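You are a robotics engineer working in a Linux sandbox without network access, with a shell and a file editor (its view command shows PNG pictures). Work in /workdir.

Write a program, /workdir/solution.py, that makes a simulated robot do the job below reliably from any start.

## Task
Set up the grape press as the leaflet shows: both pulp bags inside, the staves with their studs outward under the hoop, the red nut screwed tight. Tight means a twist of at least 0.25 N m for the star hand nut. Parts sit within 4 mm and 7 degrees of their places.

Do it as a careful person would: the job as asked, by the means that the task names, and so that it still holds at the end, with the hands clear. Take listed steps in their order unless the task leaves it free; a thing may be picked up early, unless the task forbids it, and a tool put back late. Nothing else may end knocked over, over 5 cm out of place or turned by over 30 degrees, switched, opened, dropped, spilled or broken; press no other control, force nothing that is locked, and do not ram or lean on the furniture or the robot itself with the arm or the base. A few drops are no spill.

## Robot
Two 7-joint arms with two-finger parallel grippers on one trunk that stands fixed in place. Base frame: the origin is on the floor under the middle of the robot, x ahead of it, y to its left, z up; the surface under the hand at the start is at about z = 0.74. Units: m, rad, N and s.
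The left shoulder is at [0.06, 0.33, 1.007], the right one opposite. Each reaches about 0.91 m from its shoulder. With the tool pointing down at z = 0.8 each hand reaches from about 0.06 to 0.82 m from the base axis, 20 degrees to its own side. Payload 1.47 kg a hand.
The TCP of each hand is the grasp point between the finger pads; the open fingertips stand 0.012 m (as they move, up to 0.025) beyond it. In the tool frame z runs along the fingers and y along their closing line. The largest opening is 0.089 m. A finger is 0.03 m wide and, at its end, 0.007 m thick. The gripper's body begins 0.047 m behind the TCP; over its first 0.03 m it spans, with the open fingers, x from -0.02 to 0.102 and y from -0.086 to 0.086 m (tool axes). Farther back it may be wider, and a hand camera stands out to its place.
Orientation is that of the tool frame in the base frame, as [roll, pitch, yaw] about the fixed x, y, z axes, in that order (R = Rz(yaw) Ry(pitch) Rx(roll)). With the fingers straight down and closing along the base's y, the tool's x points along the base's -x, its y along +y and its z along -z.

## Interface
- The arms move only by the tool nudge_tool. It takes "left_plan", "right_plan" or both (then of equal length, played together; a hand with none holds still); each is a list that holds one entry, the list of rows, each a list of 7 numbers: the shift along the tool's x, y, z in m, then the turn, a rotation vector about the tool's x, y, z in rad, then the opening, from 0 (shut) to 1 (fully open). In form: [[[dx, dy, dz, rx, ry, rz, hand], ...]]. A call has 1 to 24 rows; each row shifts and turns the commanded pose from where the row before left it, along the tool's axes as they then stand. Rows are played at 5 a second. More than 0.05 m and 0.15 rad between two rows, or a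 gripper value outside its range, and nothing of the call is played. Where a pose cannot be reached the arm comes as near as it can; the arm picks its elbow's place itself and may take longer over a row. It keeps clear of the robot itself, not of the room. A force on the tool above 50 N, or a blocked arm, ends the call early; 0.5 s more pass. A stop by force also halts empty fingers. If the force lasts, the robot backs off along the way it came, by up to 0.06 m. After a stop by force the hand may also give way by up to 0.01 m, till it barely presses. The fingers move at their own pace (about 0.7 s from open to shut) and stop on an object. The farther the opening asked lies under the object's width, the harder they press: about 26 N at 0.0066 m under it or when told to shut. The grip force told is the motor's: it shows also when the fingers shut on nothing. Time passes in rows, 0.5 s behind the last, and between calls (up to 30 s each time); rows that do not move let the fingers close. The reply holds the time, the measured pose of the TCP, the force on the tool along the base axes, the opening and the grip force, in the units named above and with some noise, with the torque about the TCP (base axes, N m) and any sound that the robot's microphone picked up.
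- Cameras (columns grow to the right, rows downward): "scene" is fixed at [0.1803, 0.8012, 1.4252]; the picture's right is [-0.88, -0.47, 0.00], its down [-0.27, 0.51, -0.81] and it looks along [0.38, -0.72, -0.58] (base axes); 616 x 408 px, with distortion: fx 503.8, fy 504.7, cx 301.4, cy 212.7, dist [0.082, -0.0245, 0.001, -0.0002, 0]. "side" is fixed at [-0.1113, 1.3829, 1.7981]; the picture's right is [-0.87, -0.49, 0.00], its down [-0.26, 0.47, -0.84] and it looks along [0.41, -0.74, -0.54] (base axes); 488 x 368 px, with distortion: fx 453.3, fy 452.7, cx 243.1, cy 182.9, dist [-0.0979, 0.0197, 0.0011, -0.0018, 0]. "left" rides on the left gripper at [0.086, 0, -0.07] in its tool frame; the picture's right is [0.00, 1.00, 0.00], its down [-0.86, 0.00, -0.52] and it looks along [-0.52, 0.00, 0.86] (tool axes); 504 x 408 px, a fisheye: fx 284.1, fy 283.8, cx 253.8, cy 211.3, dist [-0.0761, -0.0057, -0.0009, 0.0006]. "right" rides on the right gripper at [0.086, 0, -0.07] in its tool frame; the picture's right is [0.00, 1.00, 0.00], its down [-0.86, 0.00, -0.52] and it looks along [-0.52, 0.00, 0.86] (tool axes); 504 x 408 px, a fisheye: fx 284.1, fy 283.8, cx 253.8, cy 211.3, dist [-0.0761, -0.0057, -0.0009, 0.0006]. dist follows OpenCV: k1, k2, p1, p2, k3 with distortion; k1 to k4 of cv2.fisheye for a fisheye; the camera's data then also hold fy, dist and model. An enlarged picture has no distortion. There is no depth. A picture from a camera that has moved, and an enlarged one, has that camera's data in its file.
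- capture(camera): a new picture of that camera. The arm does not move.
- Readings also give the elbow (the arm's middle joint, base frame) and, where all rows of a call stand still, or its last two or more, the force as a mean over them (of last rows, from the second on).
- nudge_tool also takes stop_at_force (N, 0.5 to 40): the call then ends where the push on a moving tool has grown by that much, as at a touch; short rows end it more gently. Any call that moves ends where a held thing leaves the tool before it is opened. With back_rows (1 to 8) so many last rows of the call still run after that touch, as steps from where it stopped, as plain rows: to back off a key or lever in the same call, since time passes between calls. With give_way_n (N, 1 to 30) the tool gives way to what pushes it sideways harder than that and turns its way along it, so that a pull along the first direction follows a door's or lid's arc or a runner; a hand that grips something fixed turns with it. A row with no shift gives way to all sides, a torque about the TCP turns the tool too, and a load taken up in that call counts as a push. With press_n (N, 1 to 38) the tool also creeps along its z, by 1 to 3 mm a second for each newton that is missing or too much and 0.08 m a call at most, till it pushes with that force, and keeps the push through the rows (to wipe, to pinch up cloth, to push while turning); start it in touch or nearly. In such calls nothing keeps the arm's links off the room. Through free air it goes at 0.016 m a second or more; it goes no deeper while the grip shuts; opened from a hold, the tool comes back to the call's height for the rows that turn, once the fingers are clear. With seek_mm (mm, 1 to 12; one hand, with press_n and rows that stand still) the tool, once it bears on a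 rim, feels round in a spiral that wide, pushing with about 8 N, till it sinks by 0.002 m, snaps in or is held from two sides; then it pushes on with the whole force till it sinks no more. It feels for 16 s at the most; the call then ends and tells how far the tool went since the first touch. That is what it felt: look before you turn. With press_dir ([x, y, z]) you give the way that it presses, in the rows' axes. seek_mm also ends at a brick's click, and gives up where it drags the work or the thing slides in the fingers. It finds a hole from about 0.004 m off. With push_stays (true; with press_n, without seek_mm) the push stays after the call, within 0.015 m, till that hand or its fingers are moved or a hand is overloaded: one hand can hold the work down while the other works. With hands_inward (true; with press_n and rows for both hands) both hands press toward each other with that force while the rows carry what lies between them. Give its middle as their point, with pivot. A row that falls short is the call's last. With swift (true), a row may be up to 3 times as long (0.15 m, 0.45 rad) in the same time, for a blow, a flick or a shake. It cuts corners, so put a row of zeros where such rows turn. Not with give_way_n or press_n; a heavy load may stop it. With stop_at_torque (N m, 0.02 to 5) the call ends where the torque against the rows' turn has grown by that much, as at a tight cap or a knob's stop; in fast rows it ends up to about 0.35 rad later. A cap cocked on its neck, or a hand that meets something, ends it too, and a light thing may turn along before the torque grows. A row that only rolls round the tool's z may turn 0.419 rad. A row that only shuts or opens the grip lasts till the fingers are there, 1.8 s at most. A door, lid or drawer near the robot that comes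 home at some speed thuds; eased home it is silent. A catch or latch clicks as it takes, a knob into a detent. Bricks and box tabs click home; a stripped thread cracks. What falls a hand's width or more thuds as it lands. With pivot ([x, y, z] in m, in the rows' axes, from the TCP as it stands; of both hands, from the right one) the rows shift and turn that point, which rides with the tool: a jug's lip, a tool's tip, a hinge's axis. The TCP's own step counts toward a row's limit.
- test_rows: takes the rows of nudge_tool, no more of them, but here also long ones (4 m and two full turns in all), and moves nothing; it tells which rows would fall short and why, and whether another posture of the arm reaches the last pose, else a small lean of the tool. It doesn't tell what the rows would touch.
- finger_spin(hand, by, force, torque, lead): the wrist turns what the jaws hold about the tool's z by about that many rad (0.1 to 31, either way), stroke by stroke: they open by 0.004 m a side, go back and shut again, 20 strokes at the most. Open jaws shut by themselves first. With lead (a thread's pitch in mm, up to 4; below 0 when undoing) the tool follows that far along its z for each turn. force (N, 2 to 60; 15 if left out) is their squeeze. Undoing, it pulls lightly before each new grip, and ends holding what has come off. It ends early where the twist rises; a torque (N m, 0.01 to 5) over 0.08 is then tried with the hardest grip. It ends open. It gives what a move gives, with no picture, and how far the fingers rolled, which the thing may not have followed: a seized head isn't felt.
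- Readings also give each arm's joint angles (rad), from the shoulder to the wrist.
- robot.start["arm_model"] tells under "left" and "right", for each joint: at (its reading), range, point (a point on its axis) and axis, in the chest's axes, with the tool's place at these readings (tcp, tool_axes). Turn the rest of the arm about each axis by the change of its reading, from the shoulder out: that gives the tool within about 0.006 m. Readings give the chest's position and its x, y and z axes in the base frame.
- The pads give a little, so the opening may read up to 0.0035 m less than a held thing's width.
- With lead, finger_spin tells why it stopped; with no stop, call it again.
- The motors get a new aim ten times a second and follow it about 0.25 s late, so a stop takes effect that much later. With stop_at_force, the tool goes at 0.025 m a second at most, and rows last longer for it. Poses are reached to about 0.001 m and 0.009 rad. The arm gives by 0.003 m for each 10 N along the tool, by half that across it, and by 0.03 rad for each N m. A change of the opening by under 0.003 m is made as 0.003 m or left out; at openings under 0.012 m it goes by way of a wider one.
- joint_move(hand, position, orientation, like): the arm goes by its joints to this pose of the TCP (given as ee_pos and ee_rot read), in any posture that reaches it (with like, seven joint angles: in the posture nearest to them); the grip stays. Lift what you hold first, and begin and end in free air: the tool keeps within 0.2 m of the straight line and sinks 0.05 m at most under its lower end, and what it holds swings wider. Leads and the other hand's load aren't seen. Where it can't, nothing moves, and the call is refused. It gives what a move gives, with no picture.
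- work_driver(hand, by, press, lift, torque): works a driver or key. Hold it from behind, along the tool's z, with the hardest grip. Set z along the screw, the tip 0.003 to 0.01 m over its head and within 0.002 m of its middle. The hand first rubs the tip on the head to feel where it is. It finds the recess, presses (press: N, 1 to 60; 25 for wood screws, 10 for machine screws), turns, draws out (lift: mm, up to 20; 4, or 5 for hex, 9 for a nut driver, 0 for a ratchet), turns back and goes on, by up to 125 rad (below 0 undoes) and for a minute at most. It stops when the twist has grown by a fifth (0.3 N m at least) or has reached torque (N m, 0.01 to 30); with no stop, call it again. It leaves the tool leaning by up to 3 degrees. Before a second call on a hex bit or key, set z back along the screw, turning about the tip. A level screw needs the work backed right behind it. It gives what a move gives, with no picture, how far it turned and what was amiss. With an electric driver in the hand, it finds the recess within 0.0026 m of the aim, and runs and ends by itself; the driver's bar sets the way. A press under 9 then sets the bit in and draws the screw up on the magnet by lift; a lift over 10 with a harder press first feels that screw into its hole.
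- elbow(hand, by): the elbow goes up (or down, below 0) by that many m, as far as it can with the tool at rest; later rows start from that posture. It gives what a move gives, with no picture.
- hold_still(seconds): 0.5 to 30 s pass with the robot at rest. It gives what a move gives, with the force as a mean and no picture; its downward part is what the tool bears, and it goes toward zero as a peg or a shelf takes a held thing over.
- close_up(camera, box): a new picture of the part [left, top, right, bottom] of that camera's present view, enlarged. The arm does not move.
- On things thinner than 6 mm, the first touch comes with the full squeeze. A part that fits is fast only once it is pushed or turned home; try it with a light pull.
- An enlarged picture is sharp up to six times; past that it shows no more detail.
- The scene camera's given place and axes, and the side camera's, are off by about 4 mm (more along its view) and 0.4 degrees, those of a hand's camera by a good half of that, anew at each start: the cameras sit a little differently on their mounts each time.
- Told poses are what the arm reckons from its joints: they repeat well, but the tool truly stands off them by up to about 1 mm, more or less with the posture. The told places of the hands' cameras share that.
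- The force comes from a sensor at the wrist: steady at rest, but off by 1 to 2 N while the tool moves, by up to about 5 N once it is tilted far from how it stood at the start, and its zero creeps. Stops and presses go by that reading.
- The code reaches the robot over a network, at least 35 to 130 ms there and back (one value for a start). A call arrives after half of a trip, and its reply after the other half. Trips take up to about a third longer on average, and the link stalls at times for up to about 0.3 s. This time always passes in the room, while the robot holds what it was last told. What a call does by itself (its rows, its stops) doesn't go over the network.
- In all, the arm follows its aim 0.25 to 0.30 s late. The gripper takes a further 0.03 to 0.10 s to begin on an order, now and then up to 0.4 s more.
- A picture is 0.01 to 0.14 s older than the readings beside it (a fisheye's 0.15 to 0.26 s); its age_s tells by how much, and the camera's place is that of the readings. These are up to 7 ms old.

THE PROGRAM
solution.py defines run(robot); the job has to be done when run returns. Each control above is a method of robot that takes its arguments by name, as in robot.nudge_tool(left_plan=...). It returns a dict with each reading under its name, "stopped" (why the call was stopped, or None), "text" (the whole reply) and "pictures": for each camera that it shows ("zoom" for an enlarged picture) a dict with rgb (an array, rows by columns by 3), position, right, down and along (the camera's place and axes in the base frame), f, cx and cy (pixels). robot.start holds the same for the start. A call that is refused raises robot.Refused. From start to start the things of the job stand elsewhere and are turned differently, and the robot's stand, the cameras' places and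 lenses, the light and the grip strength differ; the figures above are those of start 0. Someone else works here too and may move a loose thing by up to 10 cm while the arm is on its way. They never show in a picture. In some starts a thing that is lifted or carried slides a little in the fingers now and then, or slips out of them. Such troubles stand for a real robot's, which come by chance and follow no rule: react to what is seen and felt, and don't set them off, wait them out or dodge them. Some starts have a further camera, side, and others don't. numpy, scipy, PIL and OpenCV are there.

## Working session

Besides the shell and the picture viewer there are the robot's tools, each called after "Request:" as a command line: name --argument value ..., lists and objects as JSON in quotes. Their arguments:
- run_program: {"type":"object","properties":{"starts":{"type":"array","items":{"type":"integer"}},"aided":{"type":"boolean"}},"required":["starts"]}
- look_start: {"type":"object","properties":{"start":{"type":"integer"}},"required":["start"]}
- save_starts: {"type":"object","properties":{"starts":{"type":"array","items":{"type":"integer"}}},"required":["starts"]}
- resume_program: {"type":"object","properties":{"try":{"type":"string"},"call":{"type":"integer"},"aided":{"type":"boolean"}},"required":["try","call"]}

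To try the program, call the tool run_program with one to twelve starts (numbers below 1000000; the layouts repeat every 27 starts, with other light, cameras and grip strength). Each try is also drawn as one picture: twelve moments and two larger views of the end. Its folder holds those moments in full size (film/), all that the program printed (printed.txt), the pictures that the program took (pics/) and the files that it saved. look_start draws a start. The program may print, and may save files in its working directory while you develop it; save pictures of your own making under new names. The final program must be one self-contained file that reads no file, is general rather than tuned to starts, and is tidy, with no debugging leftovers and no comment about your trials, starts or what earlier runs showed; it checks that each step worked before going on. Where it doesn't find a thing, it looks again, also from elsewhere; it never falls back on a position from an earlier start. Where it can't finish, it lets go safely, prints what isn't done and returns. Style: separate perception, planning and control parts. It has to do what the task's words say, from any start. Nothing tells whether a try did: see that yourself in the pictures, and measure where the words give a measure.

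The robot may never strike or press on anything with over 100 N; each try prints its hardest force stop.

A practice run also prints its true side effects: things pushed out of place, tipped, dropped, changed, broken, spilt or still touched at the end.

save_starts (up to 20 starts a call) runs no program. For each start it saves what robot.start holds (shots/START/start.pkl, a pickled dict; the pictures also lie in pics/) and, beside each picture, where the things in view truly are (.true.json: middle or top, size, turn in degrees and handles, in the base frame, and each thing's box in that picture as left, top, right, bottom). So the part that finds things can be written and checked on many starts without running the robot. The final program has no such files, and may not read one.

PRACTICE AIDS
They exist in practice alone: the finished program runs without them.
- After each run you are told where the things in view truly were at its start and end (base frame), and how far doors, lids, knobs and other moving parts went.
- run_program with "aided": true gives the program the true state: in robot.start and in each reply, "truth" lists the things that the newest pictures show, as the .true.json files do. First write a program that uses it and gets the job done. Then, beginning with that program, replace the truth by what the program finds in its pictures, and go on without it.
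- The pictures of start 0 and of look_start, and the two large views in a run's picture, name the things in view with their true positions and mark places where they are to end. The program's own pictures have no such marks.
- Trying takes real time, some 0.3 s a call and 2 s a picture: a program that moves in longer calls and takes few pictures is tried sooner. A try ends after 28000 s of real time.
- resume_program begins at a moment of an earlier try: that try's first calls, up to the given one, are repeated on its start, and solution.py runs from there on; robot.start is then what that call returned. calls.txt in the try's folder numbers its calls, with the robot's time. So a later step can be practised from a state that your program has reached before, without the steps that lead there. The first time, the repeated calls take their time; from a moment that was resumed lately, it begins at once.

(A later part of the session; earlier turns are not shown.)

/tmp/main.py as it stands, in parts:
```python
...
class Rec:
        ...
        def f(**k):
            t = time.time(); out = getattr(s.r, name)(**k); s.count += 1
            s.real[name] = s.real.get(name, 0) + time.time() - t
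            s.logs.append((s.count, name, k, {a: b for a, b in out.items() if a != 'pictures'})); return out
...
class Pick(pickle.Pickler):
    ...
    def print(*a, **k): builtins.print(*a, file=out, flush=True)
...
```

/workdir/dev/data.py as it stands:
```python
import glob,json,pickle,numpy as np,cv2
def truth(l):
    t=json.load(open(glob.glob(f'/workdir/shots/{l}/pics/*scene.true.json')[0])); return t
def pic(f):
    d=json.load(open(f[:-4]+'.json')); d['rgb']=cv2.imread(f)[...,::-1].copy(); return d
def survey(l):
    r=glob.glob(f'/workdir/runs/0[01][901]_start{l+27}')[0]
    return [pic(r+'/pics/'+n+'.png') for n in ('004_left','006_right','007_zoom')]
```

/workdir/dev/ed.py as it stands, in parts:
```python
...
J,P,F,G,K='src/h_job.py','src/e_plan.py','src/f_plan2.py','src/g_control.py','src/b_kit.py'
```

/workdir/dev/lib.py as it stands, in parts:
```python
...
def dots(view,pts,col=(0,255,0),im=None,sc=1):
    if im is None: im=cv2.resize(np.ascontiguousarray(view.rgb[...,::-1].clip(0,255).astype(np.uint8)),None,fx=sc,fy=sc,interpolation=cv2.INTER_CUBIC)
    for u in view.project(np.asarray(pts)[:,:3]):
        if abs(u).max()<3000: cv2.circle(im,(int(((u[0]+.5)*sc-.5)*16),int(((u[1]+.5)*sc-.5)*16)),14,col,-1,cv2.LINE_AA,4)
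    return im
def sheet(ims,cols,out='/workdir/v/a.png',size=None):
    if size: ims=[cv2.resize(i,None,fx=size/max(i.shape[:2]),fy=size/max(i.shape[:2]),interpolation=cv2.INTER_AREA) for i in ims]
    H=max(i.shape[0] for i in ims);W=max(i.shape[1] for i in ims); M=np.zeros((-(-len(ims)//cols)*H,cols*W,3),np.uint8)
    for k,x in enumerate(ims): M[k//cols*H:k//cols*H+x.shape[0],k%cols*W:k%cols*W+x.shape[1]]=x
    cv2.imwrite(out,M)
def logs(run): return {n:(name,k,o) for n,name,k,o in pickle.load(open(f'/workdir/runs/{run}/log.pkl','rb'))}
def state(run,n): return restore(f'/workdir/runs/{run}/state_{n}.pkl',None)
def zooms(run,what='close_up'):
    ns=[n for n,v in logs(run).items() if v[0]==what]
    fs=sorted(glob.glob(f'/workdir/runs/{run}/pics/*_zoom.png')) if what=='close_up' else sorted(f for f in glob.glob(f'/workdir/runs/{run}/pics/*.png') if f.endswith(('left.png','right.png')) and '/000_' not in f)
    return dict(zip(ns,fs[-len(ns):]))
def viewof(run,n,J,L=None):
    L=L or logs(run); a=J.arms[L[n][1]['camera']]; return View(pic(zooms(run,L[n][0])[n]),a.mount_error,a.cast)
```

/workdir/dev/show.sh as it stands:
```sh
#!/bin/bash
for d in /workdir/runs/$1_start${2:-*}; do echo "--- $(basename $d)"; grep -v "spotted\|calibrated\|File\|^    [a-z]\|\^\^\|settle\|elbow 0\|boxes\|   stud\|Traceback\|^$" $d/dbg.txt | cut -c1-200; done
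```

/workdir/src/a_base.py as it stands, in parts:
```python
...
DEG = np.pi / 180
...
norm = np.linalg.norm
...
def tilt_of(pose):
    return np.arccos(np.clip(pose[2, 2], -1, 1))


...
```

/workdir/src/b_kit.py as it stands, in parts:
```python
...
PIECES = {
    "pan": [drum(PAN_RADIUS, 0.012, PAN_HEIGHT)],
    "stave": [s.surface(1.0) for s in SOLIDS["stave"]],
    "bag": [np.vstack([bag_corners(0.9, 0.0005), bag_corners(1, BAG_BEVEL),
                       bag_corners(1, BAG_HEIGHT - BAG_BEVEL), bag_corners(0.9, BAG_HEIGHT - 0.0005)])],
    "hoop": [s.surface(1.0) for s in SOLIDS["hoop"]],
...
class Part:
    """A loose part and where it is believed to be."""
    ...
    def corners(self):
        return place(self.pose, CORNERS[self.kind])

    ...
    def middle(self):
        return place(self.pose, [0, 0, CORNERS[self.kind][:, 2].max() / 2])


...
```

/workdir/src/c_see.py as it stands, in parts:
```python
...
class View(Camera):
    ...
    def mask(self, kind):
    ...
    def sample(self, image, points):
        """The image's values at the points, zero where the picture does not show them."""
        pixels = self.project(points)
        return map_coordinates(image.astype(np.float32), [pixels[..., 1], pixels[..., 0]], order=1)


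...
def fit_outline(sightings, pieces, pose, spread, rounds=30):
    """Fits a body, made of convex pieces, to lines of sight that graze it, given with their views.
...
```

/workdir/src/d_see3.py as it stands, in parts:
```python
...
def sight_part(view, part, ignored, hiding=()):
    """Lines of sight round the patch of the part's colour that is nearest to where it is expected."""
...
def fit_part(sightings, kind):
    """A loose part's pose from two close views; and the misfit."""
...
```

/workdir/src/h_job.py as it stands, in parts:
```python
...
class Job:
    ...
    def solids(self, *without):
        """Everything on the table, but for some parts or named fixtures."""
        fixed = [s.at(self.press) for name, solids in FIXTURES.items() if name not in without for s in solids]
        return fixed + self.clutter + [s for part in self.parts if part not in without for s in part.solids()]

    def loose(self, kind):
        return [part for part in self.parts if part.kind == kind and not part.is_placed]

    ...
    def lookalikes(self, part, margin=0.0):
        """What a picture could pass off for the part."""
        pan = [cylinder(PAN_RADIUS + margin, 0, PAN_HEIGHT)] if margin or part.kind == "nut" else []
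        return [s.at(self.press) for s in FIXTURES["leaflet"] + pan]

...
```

Request:
run_program --starts '[27,32,34,44,40]' --aided true

```text
start 27: the program ran to its end; ended at 76 s after 45 calls; force stops 0; side effects: none; picture: runs/030_start27/film.png
truly, at the start (base frame, m): grape press pan middle [0.595, -0.02, 0.831], turned -90.0 degrees; grape pulp bag middle [0.598, 0.419, 0.766], turned -168.0 degrees; grape pulp bag middle [0.732, 0.145, 0.779], turned -90.0 degrees; press stave middle [0.526, 0.3, 0.799], turned -90.0 degrees; press stave middle [0.526, 0.245, 0.799], turned -90.0 degrees; press stave middle [0.526, 0.19, 0.799], turned -90.0 degrees; press stave middle [0.526, 0.135, 0.799], turned -90.0 degrees; press stave middle [0.581, 0.3, 0.799], turned -90.0 degrees; press stave middle [0.581, 0.245, 0.799], turned -90.0 degrees; press stave middle [0.581, 0.19, 0.799], turned -90.0 degrees; press stave middle [0.581, 0.135, 0.799], turned -90.0 degrees; press stave middle [0.636, 0.3, 0.799], turned -90.0 degrees; press stave middle [0.636, 0.245, 0.799], turned -90.0 degrees; press stave middle [0.636, 0.19, 0.799], turned -90.0 degrees; press stave middle [0.636, 0.135, 0.799], turned -90.0 degrees; press hoop middle [0.57, -0.26, 0.778], turned -90.0 degrees
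truly, at the end (base frame, m): grape press pan middle [0.595, -0.02, 0.831], turned -90.0 degrees; grape pulp bag middle [0.598, 0.419, 0.766], turned -168.0 degrees; grape pulp bag middle [0.732, 0.145, 0.779], turned -90.0 degrees; press stave middle [0.526, 0.3, 0.799], turned -90.0 degrees; press stave middle [0.526, 0.245, 0.799], turned -90.0 degrees; press stave middle [0.526, 0.19, 0.799], turned -90.0 degrees; press stave middle [0.526, 0.135, 0.799], turned -90.0 degrees; press stave middle [0.581, 0.3, 0.799], turned -90.0 degrees; press stave middle [0.581, 0.245, 0.799], turned -90.0 degrees; press stave middle [0.581, 0.19, 0.799], turned -90.0 degrees; press stave middle [0.581, 0.135, 0.799], turned -90.0 degrees; press stave middle [0.636, 0.3, 0.799], turned -90.0 degrees; press stave middle [0.636, 0.245, 0.799], turned -90.0 degrees; press stave middle [0.636, 0.19, 0.799], turned -90.0 degrees; press stave middle [0.636, 0.135, 0.799], turned -90.0 degrees; press hoop middle [0.57, -0.26, 0.778], turned -90.0 degrees
<run_path>.Trouble: the left arm does not get to [0.644 0.429 0.935]

start 32: the program ran to its end; ended at 77 s after 44 calls; force stops 0; side effects: none; picture: runs/030_start32/film.png
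truly, at the start (base frame, m): grape press pan middle [0.645, -0.07, 0.831], turned -90.0 degrees; grape pulp bag middle [0.777, 0.381, 0.76], turned 0.0 degrees; grape pulp bag middle [0.782, 0.095, 0.779], turned -90.0 degrees; press stave middle [0.576, 0.25, 0.799], turned -90.0 degrees; press stave middle [0.576, 0.195, 0.799], turned -90.0 degrees; press stave middle [0.576, 0.14, 0.799], turned -90.0 degrees; press stave middle [0.576, 0.085, 0.799], turned -90.0 degrees; press stave middle [0.631, 0.25, 0.799], turned -90.0 degrees; press stave middle [0.631, 0.195, 0.799], turned -90.0 degrees; press stave middle [0.631, 0.14, 0.799], turned -90.0 degrees; press stave middle [0.631, 0.085, 0.799], turned -90.0 degrees; press stave middle [0.686, 0.25, 0.799], turned -90.0 degrees; press stave middle [0.686, 0.195, 0.799], turned -90.0 degrees; press stave middle [0.686, 0.14, 0.799], turned -90.0 degrees; press stave middle [0.686, 0.085, 0.799], turned -90.0 degrees; press hoop middle [0.62, -0.31, 0.778], turned -90.0 degrees
truly, at the end (base frame, m): grape press pan middle [0.645, -0.07, 0.831], turned -90.0 degrees; grape pulp bag middle [0.777, 0.381, 0.76], turned 0.0 degrees; grape pulp bag middle [0.782, 0.095, 0.779], turned -90.0 degrees; press stave middle [0.576, 0.25, 0.799], turned -90.0 degrees; press stave middle [0.576, 0.195, 0.799], turned -90.0 degrees; press stave middle [0.576, 0.14, 0.799], turned -90.0 degrees; press stave middle [0.576, 0.085, 0.799], turned -90.0 degrees; press stave middle [0.631, 0.25, 0.799], turned -90.0 degrees; press stave middle [0.631, 0.195, 0.799], turned -90.0 degrees; press stave middle [0.631, 0.14, 0.799], turned -90.0 degrees; press stave middle [0.631, 0.085, 0.799], turned -90.0 degrees;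 press stave middle [0.686, 0.25, 0.799], turned -90.0 degrees; press stave middle [0.686, 0.195, 0.799], turned -90.0 degrees; press stave middle [0.686, 0.14, 0.799], turned -90.0 degrees; press stave middle [0.686, 0.085, 0.799], turned -90.0 degrees; press hoop middle [0.62, -0.31, 0.778], turned -90.0 degrees
   elbow 0 -80 -12 2.1999999999999886 [ 0.4 -1.8  0. ]
== checkpoint seen call 44 t 77.2

start 34: the program ran to its end; ended at 76 s after 43 calls; force stops 0; side effects: none; picture: runs/030_start34/film.png
truly, at the start (base frame, m): grape press pan middle [0.645, 0.03, 0.831], turned -90.0 degrees; grape pulp bag middle [0.681, 0.421, 0.779], turned -167.0 degrees; grape pulp bag middle [0.75, 0.229, 0.779], turned 96.0 degrees; press stave middle [0.576, 0.35, 0.799], turned -90.0 degrees; press stave middle [0.576, 0.295, 0.799], turned -90.0 degrees; press stave middle [0.576, 0.24, 0.799], turned -90.0 degrees; press stave middle [0.576, 0.185, 0.799], turned -90.0 degrees; press stave middle [0.631, 0.35, 0.799], turned -90.0 degrees; press stave middle [0.631, 0.295, 0.799], turned -90.0 degrees; press stave middle [0.631, 0.24, 0.799], turned -90.0 degrees; press stave middle [0.631, 0.185, 0.799], turned -90.0 degrees; press stave middle [0.686, 0.35, 0.799], turned -90.0 degrees; press stave middle [0.686, 0.295, 0.799], turned -90.0 degrees; press stave middle [0.686, 0.24, 0.799], turned -90.0 degrees; press stave middle [0.686, 0.185, 0.799], turned -90.0 degrees; press hoop middle [0.62, -0.21, 0.778], turned -90.0 degrees
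truly, at the end (base frame, m): grape press pan middle [0.645, 0.03, 0.831], turned -90.0 degrees; grape pulp bag middle [0.681, 0.421, 0.779], turned -167.0 degrees; grape pulp bag middle [0.75, 0.229, 0.779], turned 96.0 degrees; press stave middle [0.576, 0.35, 0.799], turned -90.0 degrees; press stave middle [0.576, 0.295, 0.799], turned -90.0 degrees; press stave middle [0.576, 0.24, 0.799], turned -90.0 degrees; press stave middle [0.576, 0.185, 0.799], turned -90.0 degrees; press stave middle [0.631, 0.35, 0.799], turned -90.0 degrees; press stave middle [0.631, 0.295, 0.799], turned -90.0 degrees; press stave middle [0.631, 0.24, 0.799], turned -90.0 degrees; press stave middle [0.631, 0.185, 0.799], turned -90.0 degrees; press stave middle [0.686, 0.35, 0.799], turned -90.0 degrees; press stave middle [0.686, 0.295, 0.799], turned -90.0 degrees; press stave middle [0.686, 0.24, 0.799], turned -90.0 degrees; press stave middle [0.686, 0.185, 0.799], turned -90.0 degrees; press hoop middle [0.62, -0.21, 0.778], turned -90.0 degrees
<run_path>.Trouble: the left arm does not get to [0.715 0.427 0.953]

start 44: the program ran to its end; ended at 76 s after 43 calls; force stops 0; side effects: none; picture: runs/030_start44/film.png
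truly, at the start (base frame, m): grape press pan middle [0.645, 0.119, 0.831], turned -90.0 degrees; grape pulp bag middle [0.722, 0.515, 0.779], turned -153.0 degrees; grape pulp bag middle [0.785, 0.341, 0.779], turned 113.0 degrees; press stave middle [0.574, 0.439, 0.799], turned -90.0 degrees; press stave middle [0.574, 0.384, 0.799], turned -90.0 degrees; press stave middle [0.575, 0.329, 0.799], turned -90.0 degrees; press stave middle [0.575, 0.274, 0.799], turned -90.0 degrees; press stave middle [0.629, 0.439, 0.799], turned -90.0 degrees; press stave middle [0.629, 0.384, 0.799], turned -90.0 degrees; press stave middle [0.63, 0.329, 0.799], turned -90.0 degrees; press stave middle [0.63, 0.274, 0.799], turned -90.0 degrees; press stave middle [0.684, 0.44, 0.799], turned -90.0 degrees; press stave middle [0.684, 0.385, 0.799], turned -90.0 degrees; press stave middle [0.685, 0.33, 0.799], turned -90.0 degrees; press stave middle [0.685, 0.275, 0.799], turned -90.0 degrees; press hoop middle [0.622, -0.121, 0.778], turned -90.0 degrees
truly, at the end (base frame, m): grape press pan middle [0.645, 0.119, 0.831], turned -90.0 degrees; grape pulp bag middle [0.722, 0.515, 0.779], turned -153.0 degrees; grape pulp bag middle [0.785, 0.341, 0.779], turned 113.0 degrees; press stave middle [0.574, 0.439, 0.799], turned -90.0 degrees; press stave middle [0.574, 0.384, 0.799], turned -90.0 degrees; press stave middle [0.575, 0.329, 0.799], turned -90.0 degrees; press stave middle [0.575, 0.274, 0.799], turned -90.0 degrees; press stave middle [0.629, 0.439, 0.799], turned -90.0 degrees; press stave middle [0.629, 0.384, 0.799], turned -90.0 degrees; press stave middle [0.63, 0.329, 0.799], turned -90.0 degrees; press stave middle [0.63, 0.274, 0.799], turned -90.0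 degrees; press stave middle [0.684, 0.44, 0.799], turned -90.0 degrees; press stave middle [0.684, 0.385, 0.799], turned -90.0 degrees; press stave middle [0.685, 0.33, 0.799], turned -90.0 degrees; press stave middle [0.685, 0.275, 0.799], turned -90.0 degrees; press hoop middle [0.622, -0.121, 0.778], turned -90.0 degrees
   elbow 0 -78 -7 2.3999999999999915 [ 0.6 -0.   1.1]
== checkpoint seen call 43 t 75.9

start 40: the program ran to its end; ended at 74 s after 43 calls; force stops 0; side effects: none; picture: runs/030_start40/film.png
truly, at the start (base frame, m): grape press pan middle [0.645, -0.07, 0.831], turned -90.0 degrees; grape pulp bag middle [0.896, 0.288, 0.76], turned 84.0 degrees; grape pulp bag middle [0.79, 0.066, 0.779], turned -5.0 degrees; press stave middle [0.576, 0.25, 0.799], turned -90.0 degrees; press stave middle [0.576, 0.195, 0.799], turned -90.0 degrees; press stave middle [0.576, 0.14, 0.799], turned -90.0 degrees; press stave middle [0.576, 0.085, 0.799], turned -90.0 degrees; press stave middle [0.631, 0.25, 0.799], turned -90.0 degrees; press stave middle [0.631, 0.195, 0.799], turned -90.0 degrees; press stave middle [0.631, 0.14, 0.799], turned -90.0 degrees; press stave middle [0.631, 0.085, 0.799], turned -90.0 degrees; press stave middle [0.686, 0.25, 0.799], turned -90.0 degrees; press stave middle [0.686, 0.195, 0.799], turned -90.0 degrees; press stave middle [0.686, 0.14, 0.799], turned -90.0 degrees; press stave middle [0.686, 0.085, 0.799], turned -90.0 degrees; press hoop middle [0.62, -0.31, 0.778], turned -90.0 degrees
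truly, at the end (base frame, m): grape press pan middle [0.645, -0.07, 0.831], turned -90.0 degrees; grape pulp bag middle [0.896, 0.288, 0.76], turned 84.0 degrees; grape pulp bag middle [0.79, 0.066, 0.779], turned -5.0 degrees; press stave middle [0.576, 0.25, 0.799], turned -90.0 degrees; press stave middle [0.576, 0.195, 0.799], turned -90.0 degrees; press stave middle [0.576, 0.14, 0.799], turned -90.0 degrees; press stave middle [0.576, 0.085, 0.799], turned -90.0 degrees; press stave middle [0.631, 0.25, 0.799], turned -90.0 degrees; press stave middle [0.631, 0.195, 0.799], turned -90.0 degrees; press stave middle [0.631, 0.14, 0.799], turned -90.0 degrees; press stave middle [0.631, 0.085, 0.799], turned -90.0 degrees; press stave middle [0.686, 0.25, 0.799], turned -90.0 degrees; press stave middle [0.686, 0.195, 0.799], turned -90.0 degrees; press stave middle [0.686, 0.14, 0.799], turned -90.0 degrees; press stave middle [0.686, 0.085, 0.799], turned -90.0 degrees; press hoop middle [0.62, -0.31, 0.778], turned -90.0 degrees
   elbow 0 -75 -20 1.7999999999999972 [ 0.3 -0.2 -0. ]
== checkpoint seen call 43 t 73.6
```

```bash
cd /workdir && dev/show.sh 030 27 | tail -12; dev/show.sh 030 34 | tail -9; cat > /tmp/a.py <<'E'
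import sys; sys.path.insert(0,'/workdir/dev')
from lib import *
ims=[]
for s in (27,32,34,44):
    Z=zooms(f'030_start{s}'); fs=[Z[n] for n in sorted(Z)][6:]
    print(s,sorted(Z)[6:])
    ims+=[cv2.imread(f) for f in fs[:6]]
sheet(ims,6,size=300)
E
python3 /tmp/a.py
```

```text
--- 030_start27
== checkpoint survey call 23 t 40.2
   recognise bag [0.6072 0.3954 0.7578] yaw -36.7 tilt 78.5 mis 0.83
   TRUTH err [ 3.7  2.5 -2.8] tilt 75 yaw -168.0
   RESYNC [-33.3  36.2 -19.4] [0.195 0.185 0.031] [-0.026  1.119  0.086  0.339  2.859 -1.614 -3.028]
   elbow 1 -177 9 1.4000000000000057 [-0.4 -0.5 -0.3]
   RESYNC [-33.7  36.7 -19. ] [0.195 0.185 0.031] [-0.051  1.049  0.195  0.476  2.766 -1.562 -2.981]
   elbow 2 13 13 1.0 [0. 0. 0.]
   RESYNC [-33.7  36.7 -19. ] [0.195 0.185 0.031] [-0.051  1.049  0.195  0.476  2.766 -1.562 -2.981]
<run_path>.Trouble: the left arm does not get to [0.644 0.429 0.935]
real 151 {'nudge_tool': 97, 'joint_move': 15, 'hold_still': 2, 'capture': 6, 'close_up': 13, 'elbow': 18}
   recognise bag [0.6811 0.4219 0.7519] yaw -77.1 tilt 0.0 mis 0.41
   TRUTH err [0.1 0.9 0.1] tilt 0 yaw -167.0
   RESYNC [-63.8  72.2 -13.8] [0.446 0.354 0.094] [-2.901 -1.107  2.779  0.403  2.969 -1.426 -2.983]
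   elbow 1 176 -36 1.0 [-0.6 -0.7  0.1]
   RESYNC [-64.7  71.8 -13.1] [0.441 0.347 0.096] [-2.896 -1.087  2.779  0.443  2.971 -1.41  -2.985]
   elbow 2 -25 -175 1.2000000000000028 [ 0.1 -0.1  0. ]
   RESYNC [-65.3  71.  -13.5] [0.43  0.345 0.095] [-2.911 -1.101  2.787  0.408  2.979 -1.428 -2.993]
<run_path>.Trouble: the left arm does not get to [0.715 0.427 0.953]
real 151 {'nudge_tool': 102, 'joint_move': 14, 'hold_still': 2, 'capture': 7, 'close_up': 15, 'elbow': 9}
27 [27, 29, 32, 34, 37, 40]
32 [28, 30, 32, 34, 36, 39, 42, 44]
34 [27, 29, 31, 33, 35, 38]
44 [27, 29, 31, 33, 35, 38, 41, 43]
```

View /workdir/v/a.png

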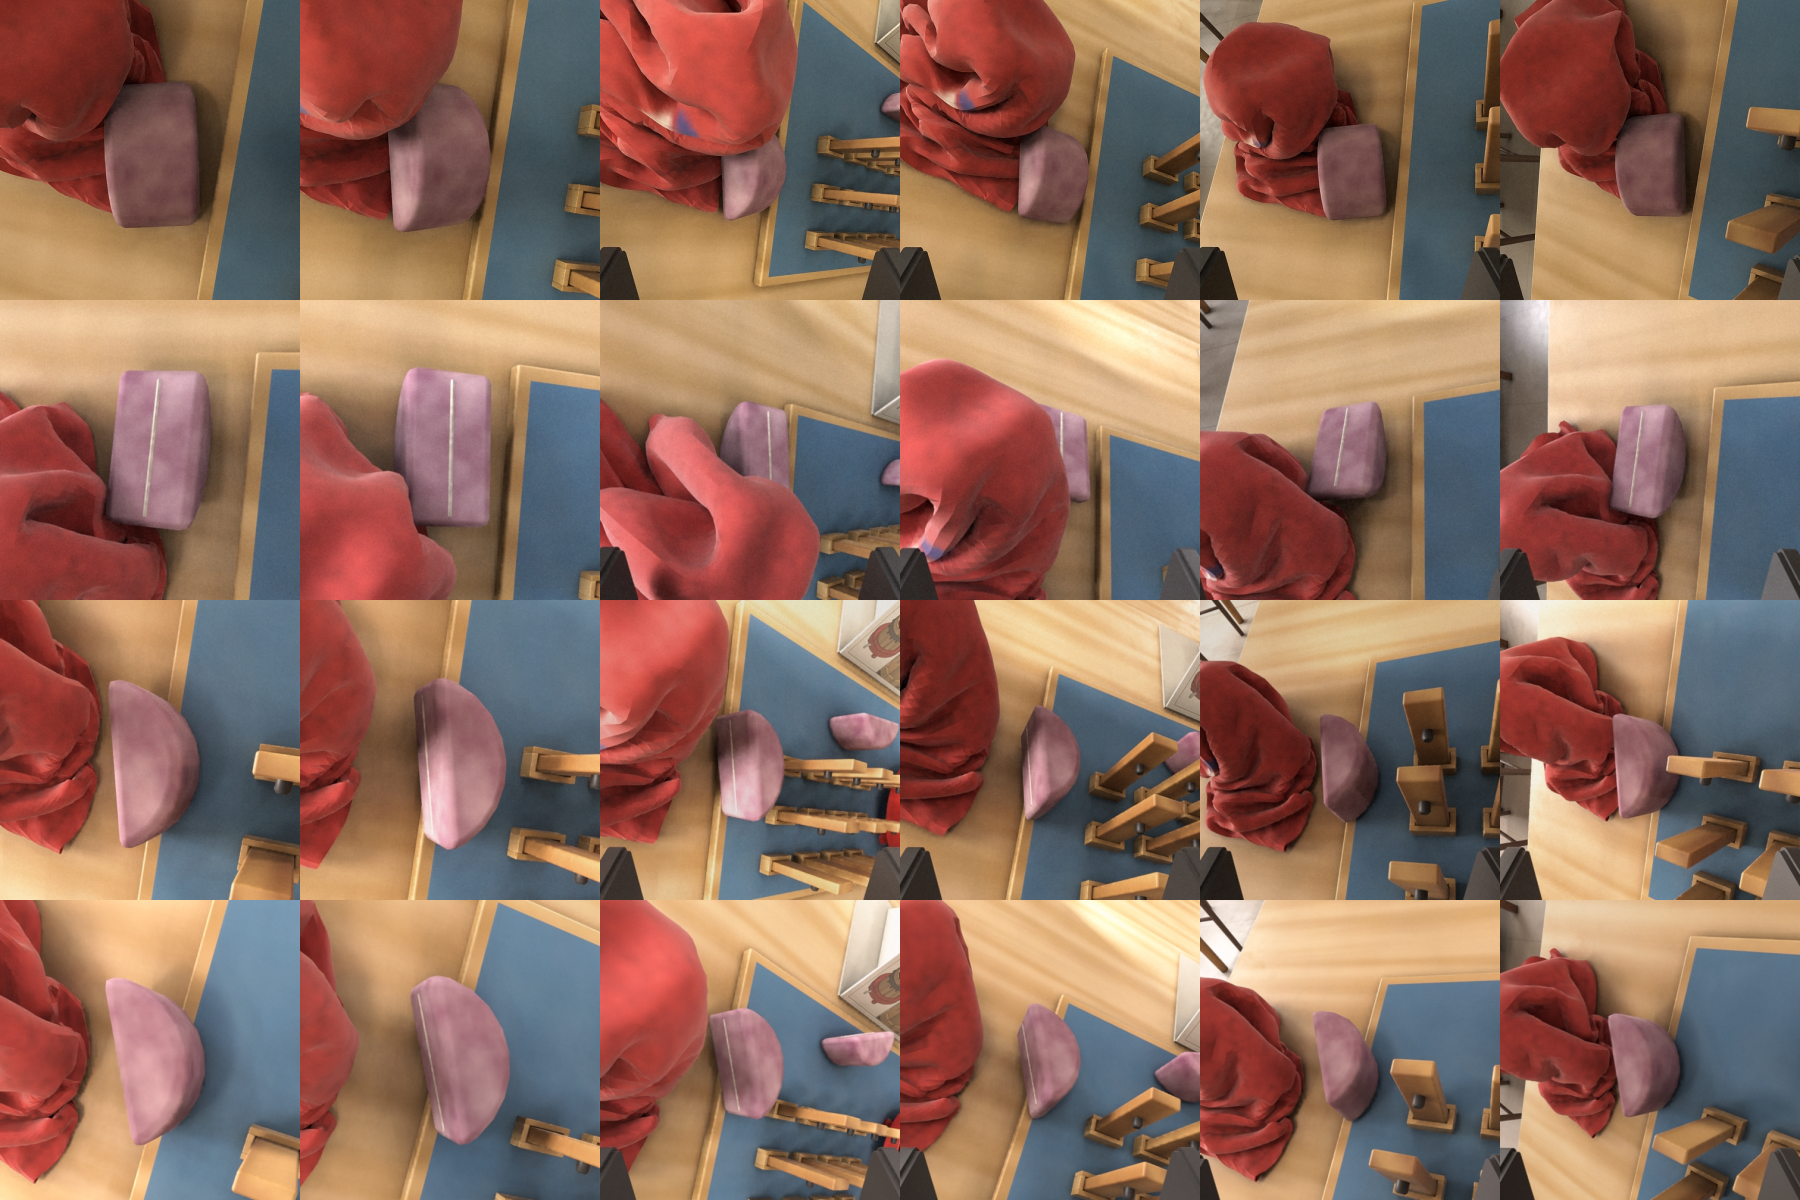

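```bash
cd /workdir && cp -r src src_bak7 && cat dev/ed.py && cat > dev/t24.py <<'E'
from lib import *
import builtins
def print(*a,**k):
    if 'recognise' not in str(a[0]): builtins.print(*a,**k)
ims=[]
for s in (27,32,34,44,40):
    run=f'030_start{s}'; L=logs(run); n0=min(int(f.split('_')[-1][:-4]) for f in glob.glob(f'/workdir/runs/{run}/state_*')); J=state(run,n0)
    ns=sorted(zooms(run))[6:8]; V=[viewof(run,n,J,L) for n in ns]
    bag=max(J.loose('bag'),key=lambda b:b.pose[1,3])
    T=L[ns[-1]][2]['truth']; T=T if isinstance(T,list) else T['things']; t=min((t for t in T if 'bag' in t['name']),key=lambda t:norm(bag.middle()-t['centre']))
    for mode in (0,1):
        S=[]
        for v in V:
            r=sight_part(v,bag,J.lookalikes(bag),J.solids(bag,'table','board'))
            if mode:
                red=cv2.dilate(cv2.morphologyEx(v.mask('pan').astype(np.uint8),cv2.MORPH_OPEN,np.ones((5,5),np.uint8)),np.ones((15,15),np.uint8))
                r=r[v.sample(red,v.pose[:3,3]+r)<.5]
            S.append((v,r))
        pose,mis=fit_part(S,'bag'); p=Part('bag',pose)
        print(s,mode,((p.middle()-t['centre'])*1000).round(1),'tilt',round(tilt_of(pose)/DEG,1),t['tilt'],'long',pose[:3,1].round(2),'mis',round(mis*1000,2),'low',round(p.corners()[:,2].min(),4),t.get('size'))
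    for v,r in S:
        im=dots(v,p.corners()); ims.append(dots(v,v.pose[:3,3]+r,(255,0,0),im))
sheet(ims[:4]+ims[8:],3,size=480)
E
cd dev && python3 t24.py
```

```text
def sub(f,a,b,n=1):
    s=open(f).read(); assert s.count(a)>=1,(f,a); open(f,'w').write(s.replace(a,b) if n==0 else s.replace(a,b,n))
def cut(f,a,b,new=''):
    s=open(f).read(); i=s.index(a); j=s.index(b,i) if b else len(s); open(f,'w').write(s[:i]+new+s[j:])
J,P,F,G,K='src/h_job.py','src/e_plan.py','src/f_plan2.py','src/g_control.py','src/b_kit.py'
27 0 [ 3.7  2.5 -2.8] tilt 78.5 75 long [ 0.96  0.24 -0.17] mis 0.83 low 0.733 [0.096, 0.04, 0.055]
27 1 [ 2.3  2.3 -1.9] tilt 75.1 75 long [ 0.97  0.24 -0.1 ] mis 0.3 low 0.7359 [0.096, 0.04, 0.055]
32 0 [ 0.   0.  -4.2] tilt 85.6 90 long [-0.99 -0.01  0.17] mis 1.18 low 0.7346 [0.096, 0.04, 0.055]
32 1 [-0.5  0.1 -2.1] tilt 89.9 90 long [-0.98  0.01  0.19] mis 0.55 low 0.738 [0.096, 0.04, 0.055]
34 0 [0.1 0.9 0.1] tilt 0.0 0 long [0.97 0.22 0.  ] mis 0.41 low 0.7524 [0.096, 0.04, 0.055]
34 1 [0.1 0.9 0.1] tilt 0.0 0 long [0.97 0.22 0.  ] mis 0.41 low 0.7524 [0.096, 0.04, 0.055]
44 0 [ 0.4 -1.1  0.2] tilt 0.0 0 long [0.89 0.45 0.  ] mis 0.31 low 0.7525 [0.096, 0.04, 0.055]
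44 1 [ 0.4 -1.1  0.2] tilt 0.0 0 long [0.89 0.45 0.  ] mis 0.31 low 0.7525 [0.096, 0.04, 0.055]
40 0 [-0.7 -0.3 -0.1] tilt 89.6 90 long [0.11 0.99 0.06] mis 0.4 low 0.7377 [0.096, 0.04, 0.055]
40 1 [-0.7 -0.3 -0.1] tilt 89.6 90 long [0.11 0.99 0.06] mis 0.4 low 0.7377 [0.096, 0.04, 0.055]
```

View /workdir/v/a.png

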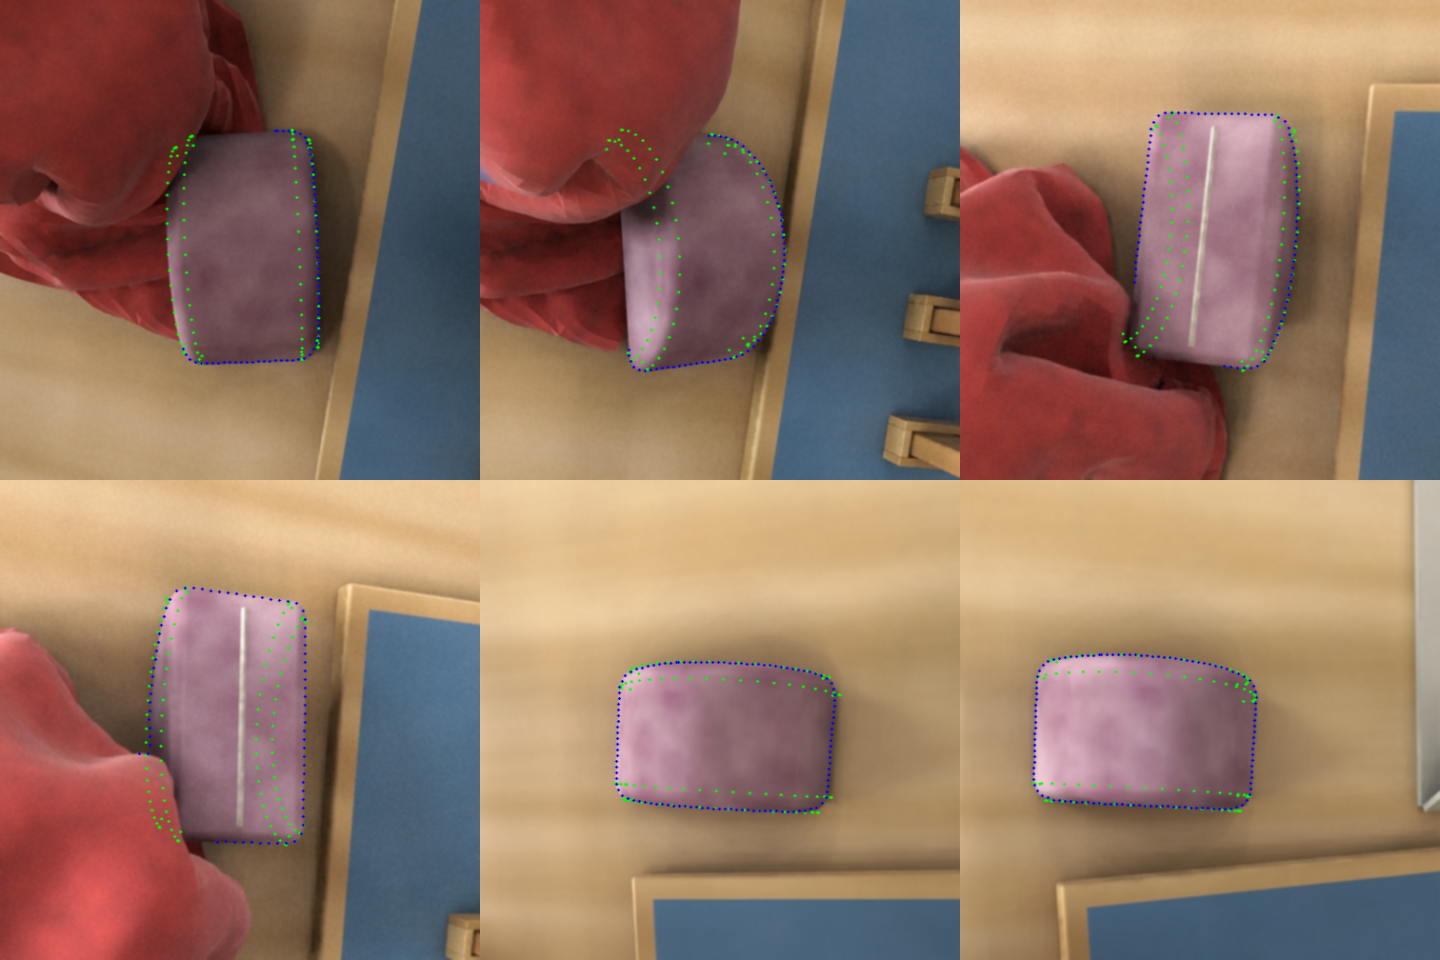

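```bash
cd /workdir/dev && cat > t25.py <<'E'
from lib import *
for s in (27,32,40):
    run=f'030_start{s}'; L=logs(run); n0=min(int(f.split('_')[-1][:-4]) for f in glob.glob(f'/workdir/runs/{run}/state_*')); J=state(run,n0)
    ns=sorted(zooms(run))[6:]; V=[viewof(run,n,J,L) for n in ns]
    bag=max(J.loose('bag'),key=lambda b:b.pose[1,3])
    T=L[ns[-1]][2]['truth']; T=T if isinstance(T,list) else T['things']; t=min((t for t in T if 'bag' in t['name']),key=lambda t:norm(bag.middle()-t['centre']))
    S=[]
    for v in V:
        r=sight_part(v,bag,J.lookalikes(bag),J.solids(bag,'table','board'))
        if r is not None:
            red=cv2.dilate(cv2.morphologyEx(v.mask('pan').astype(np.uint8),cv2.MORPH_OPEN,np.ones((5,5),np.uint8)),np.ones((15,15),np.uint8))
            r=r[v.sample(red,v.pose[:3,3]+r)<.5]
        S.append((v,r))
    p0,_=fit_part(S[:2],'bag')
    for sel in ([0,1],[0,1,4],[0,1,6],[0,1,5],range(8)):
        SS=[S[k] for k in sel if k<len(S) and S[k][1] is not None and len(S[k][1])>10]
        pose,mis=fit_outline(SS,PIECES['bag'],p0,[.02]*3+[.6]*3,100); p=Part('bag',pose)
        print(s,list(sel),((p.middle()-t['centre'])*1000).round(1),'tilt',round(tilt_of(pose)/DEG,1),t['tilt'],'long',pose[:3,1].round(2),'mis',round(mis*1000,2),'low',round(p.corners()[:,2].min(),4))
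E
python3 t25.py
```

```text
27 [0, 1] [ 2.4  2.3 -1.9] tilt 75.1 75 long [ 0.97  0.24 -0.1 ] mis 0.3 low 0.7358
27 [0, 1, 4] [ 3.6  2.6 -1.3] tilt 74.4 75 long [ 0.96  0.25 -0.16] mis 0.43 low 0.734
27 [0, 1, 6] [ 2.4  2.3 -1.9] tilt 75.1 75 long [ 0.97  0.24 -0.1 ] mis 0.3 low 0.7358
27 [0, 1, 5] [1.9 2.6 0.2] tilt 71.4 75 long [ 0.97  0.24 -0.06] mis 0.46 low 0.7387
27 [0, 1, 2, 3, 4, 5, 6, 7] [0.8 2.1 0.2] tilt 72.2 75 long [ 0.97  0.22 -0.02] mis 0.73 low 0.7406
32 [0, 1] [-0.4  0.  -2.1] tilt 90.0 90 long [-0.98  0.01  0.19] mis 0.55 low 0.738
32 [0, 1, 4] [-0.6  0.3 -0.7] tilt 91.9 90 long [-0.98  0.01  0.18] mis 0.77 low 0.7388
32 [0, 1, 6] [-0.5  0.2 -2.5] tilt 88.9 90 long [-0.98  0.    0.19] mis 0.58 low 0.7373
32 [0, 1, 5] [-1.   0.4 -0.1] tilt 91.5 90 long [-0.98  0.01  0.19] mis 0.7 low 0.7395
32 [0, 1, 2, 3, 4, 5, 6, 7] [-0.8  0.2 -0.7] tilt 89.3 90 long [-0.99  0.    0.14] mis 0.73 low 0.7394
40 [0, 1] [-0.7 -0.2 -0.1] tilt 89.6 90 long [0.11 0.99 0.06] mis 0.4 low 0.7379
40 [0, 1, 4] [-0.2  2.8  0.1] tilt 90.4 90 long [ 0.11  0.99 -0.04] mis 0.61 low 0.7387
40 [0, 1, 6] [-0.6 -0.6 -0.8] tilt 89.7 90 long [0.11 0.99 0.08] mis 0.4 low 0.7362
40 [0, 1, 5] [-0.6 -0.3  0.2] tilt 90.0 90 long [0.11 0.99 0.07] mis 0.35 low 0.7378
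40 [0, 1, 2, 3, 4, 5, 6, 7] [-0.4  0.7 -0.2] tilt 90.1 90 long [0.1  0.99 0.03] mis 0.62 low 0.7389
```

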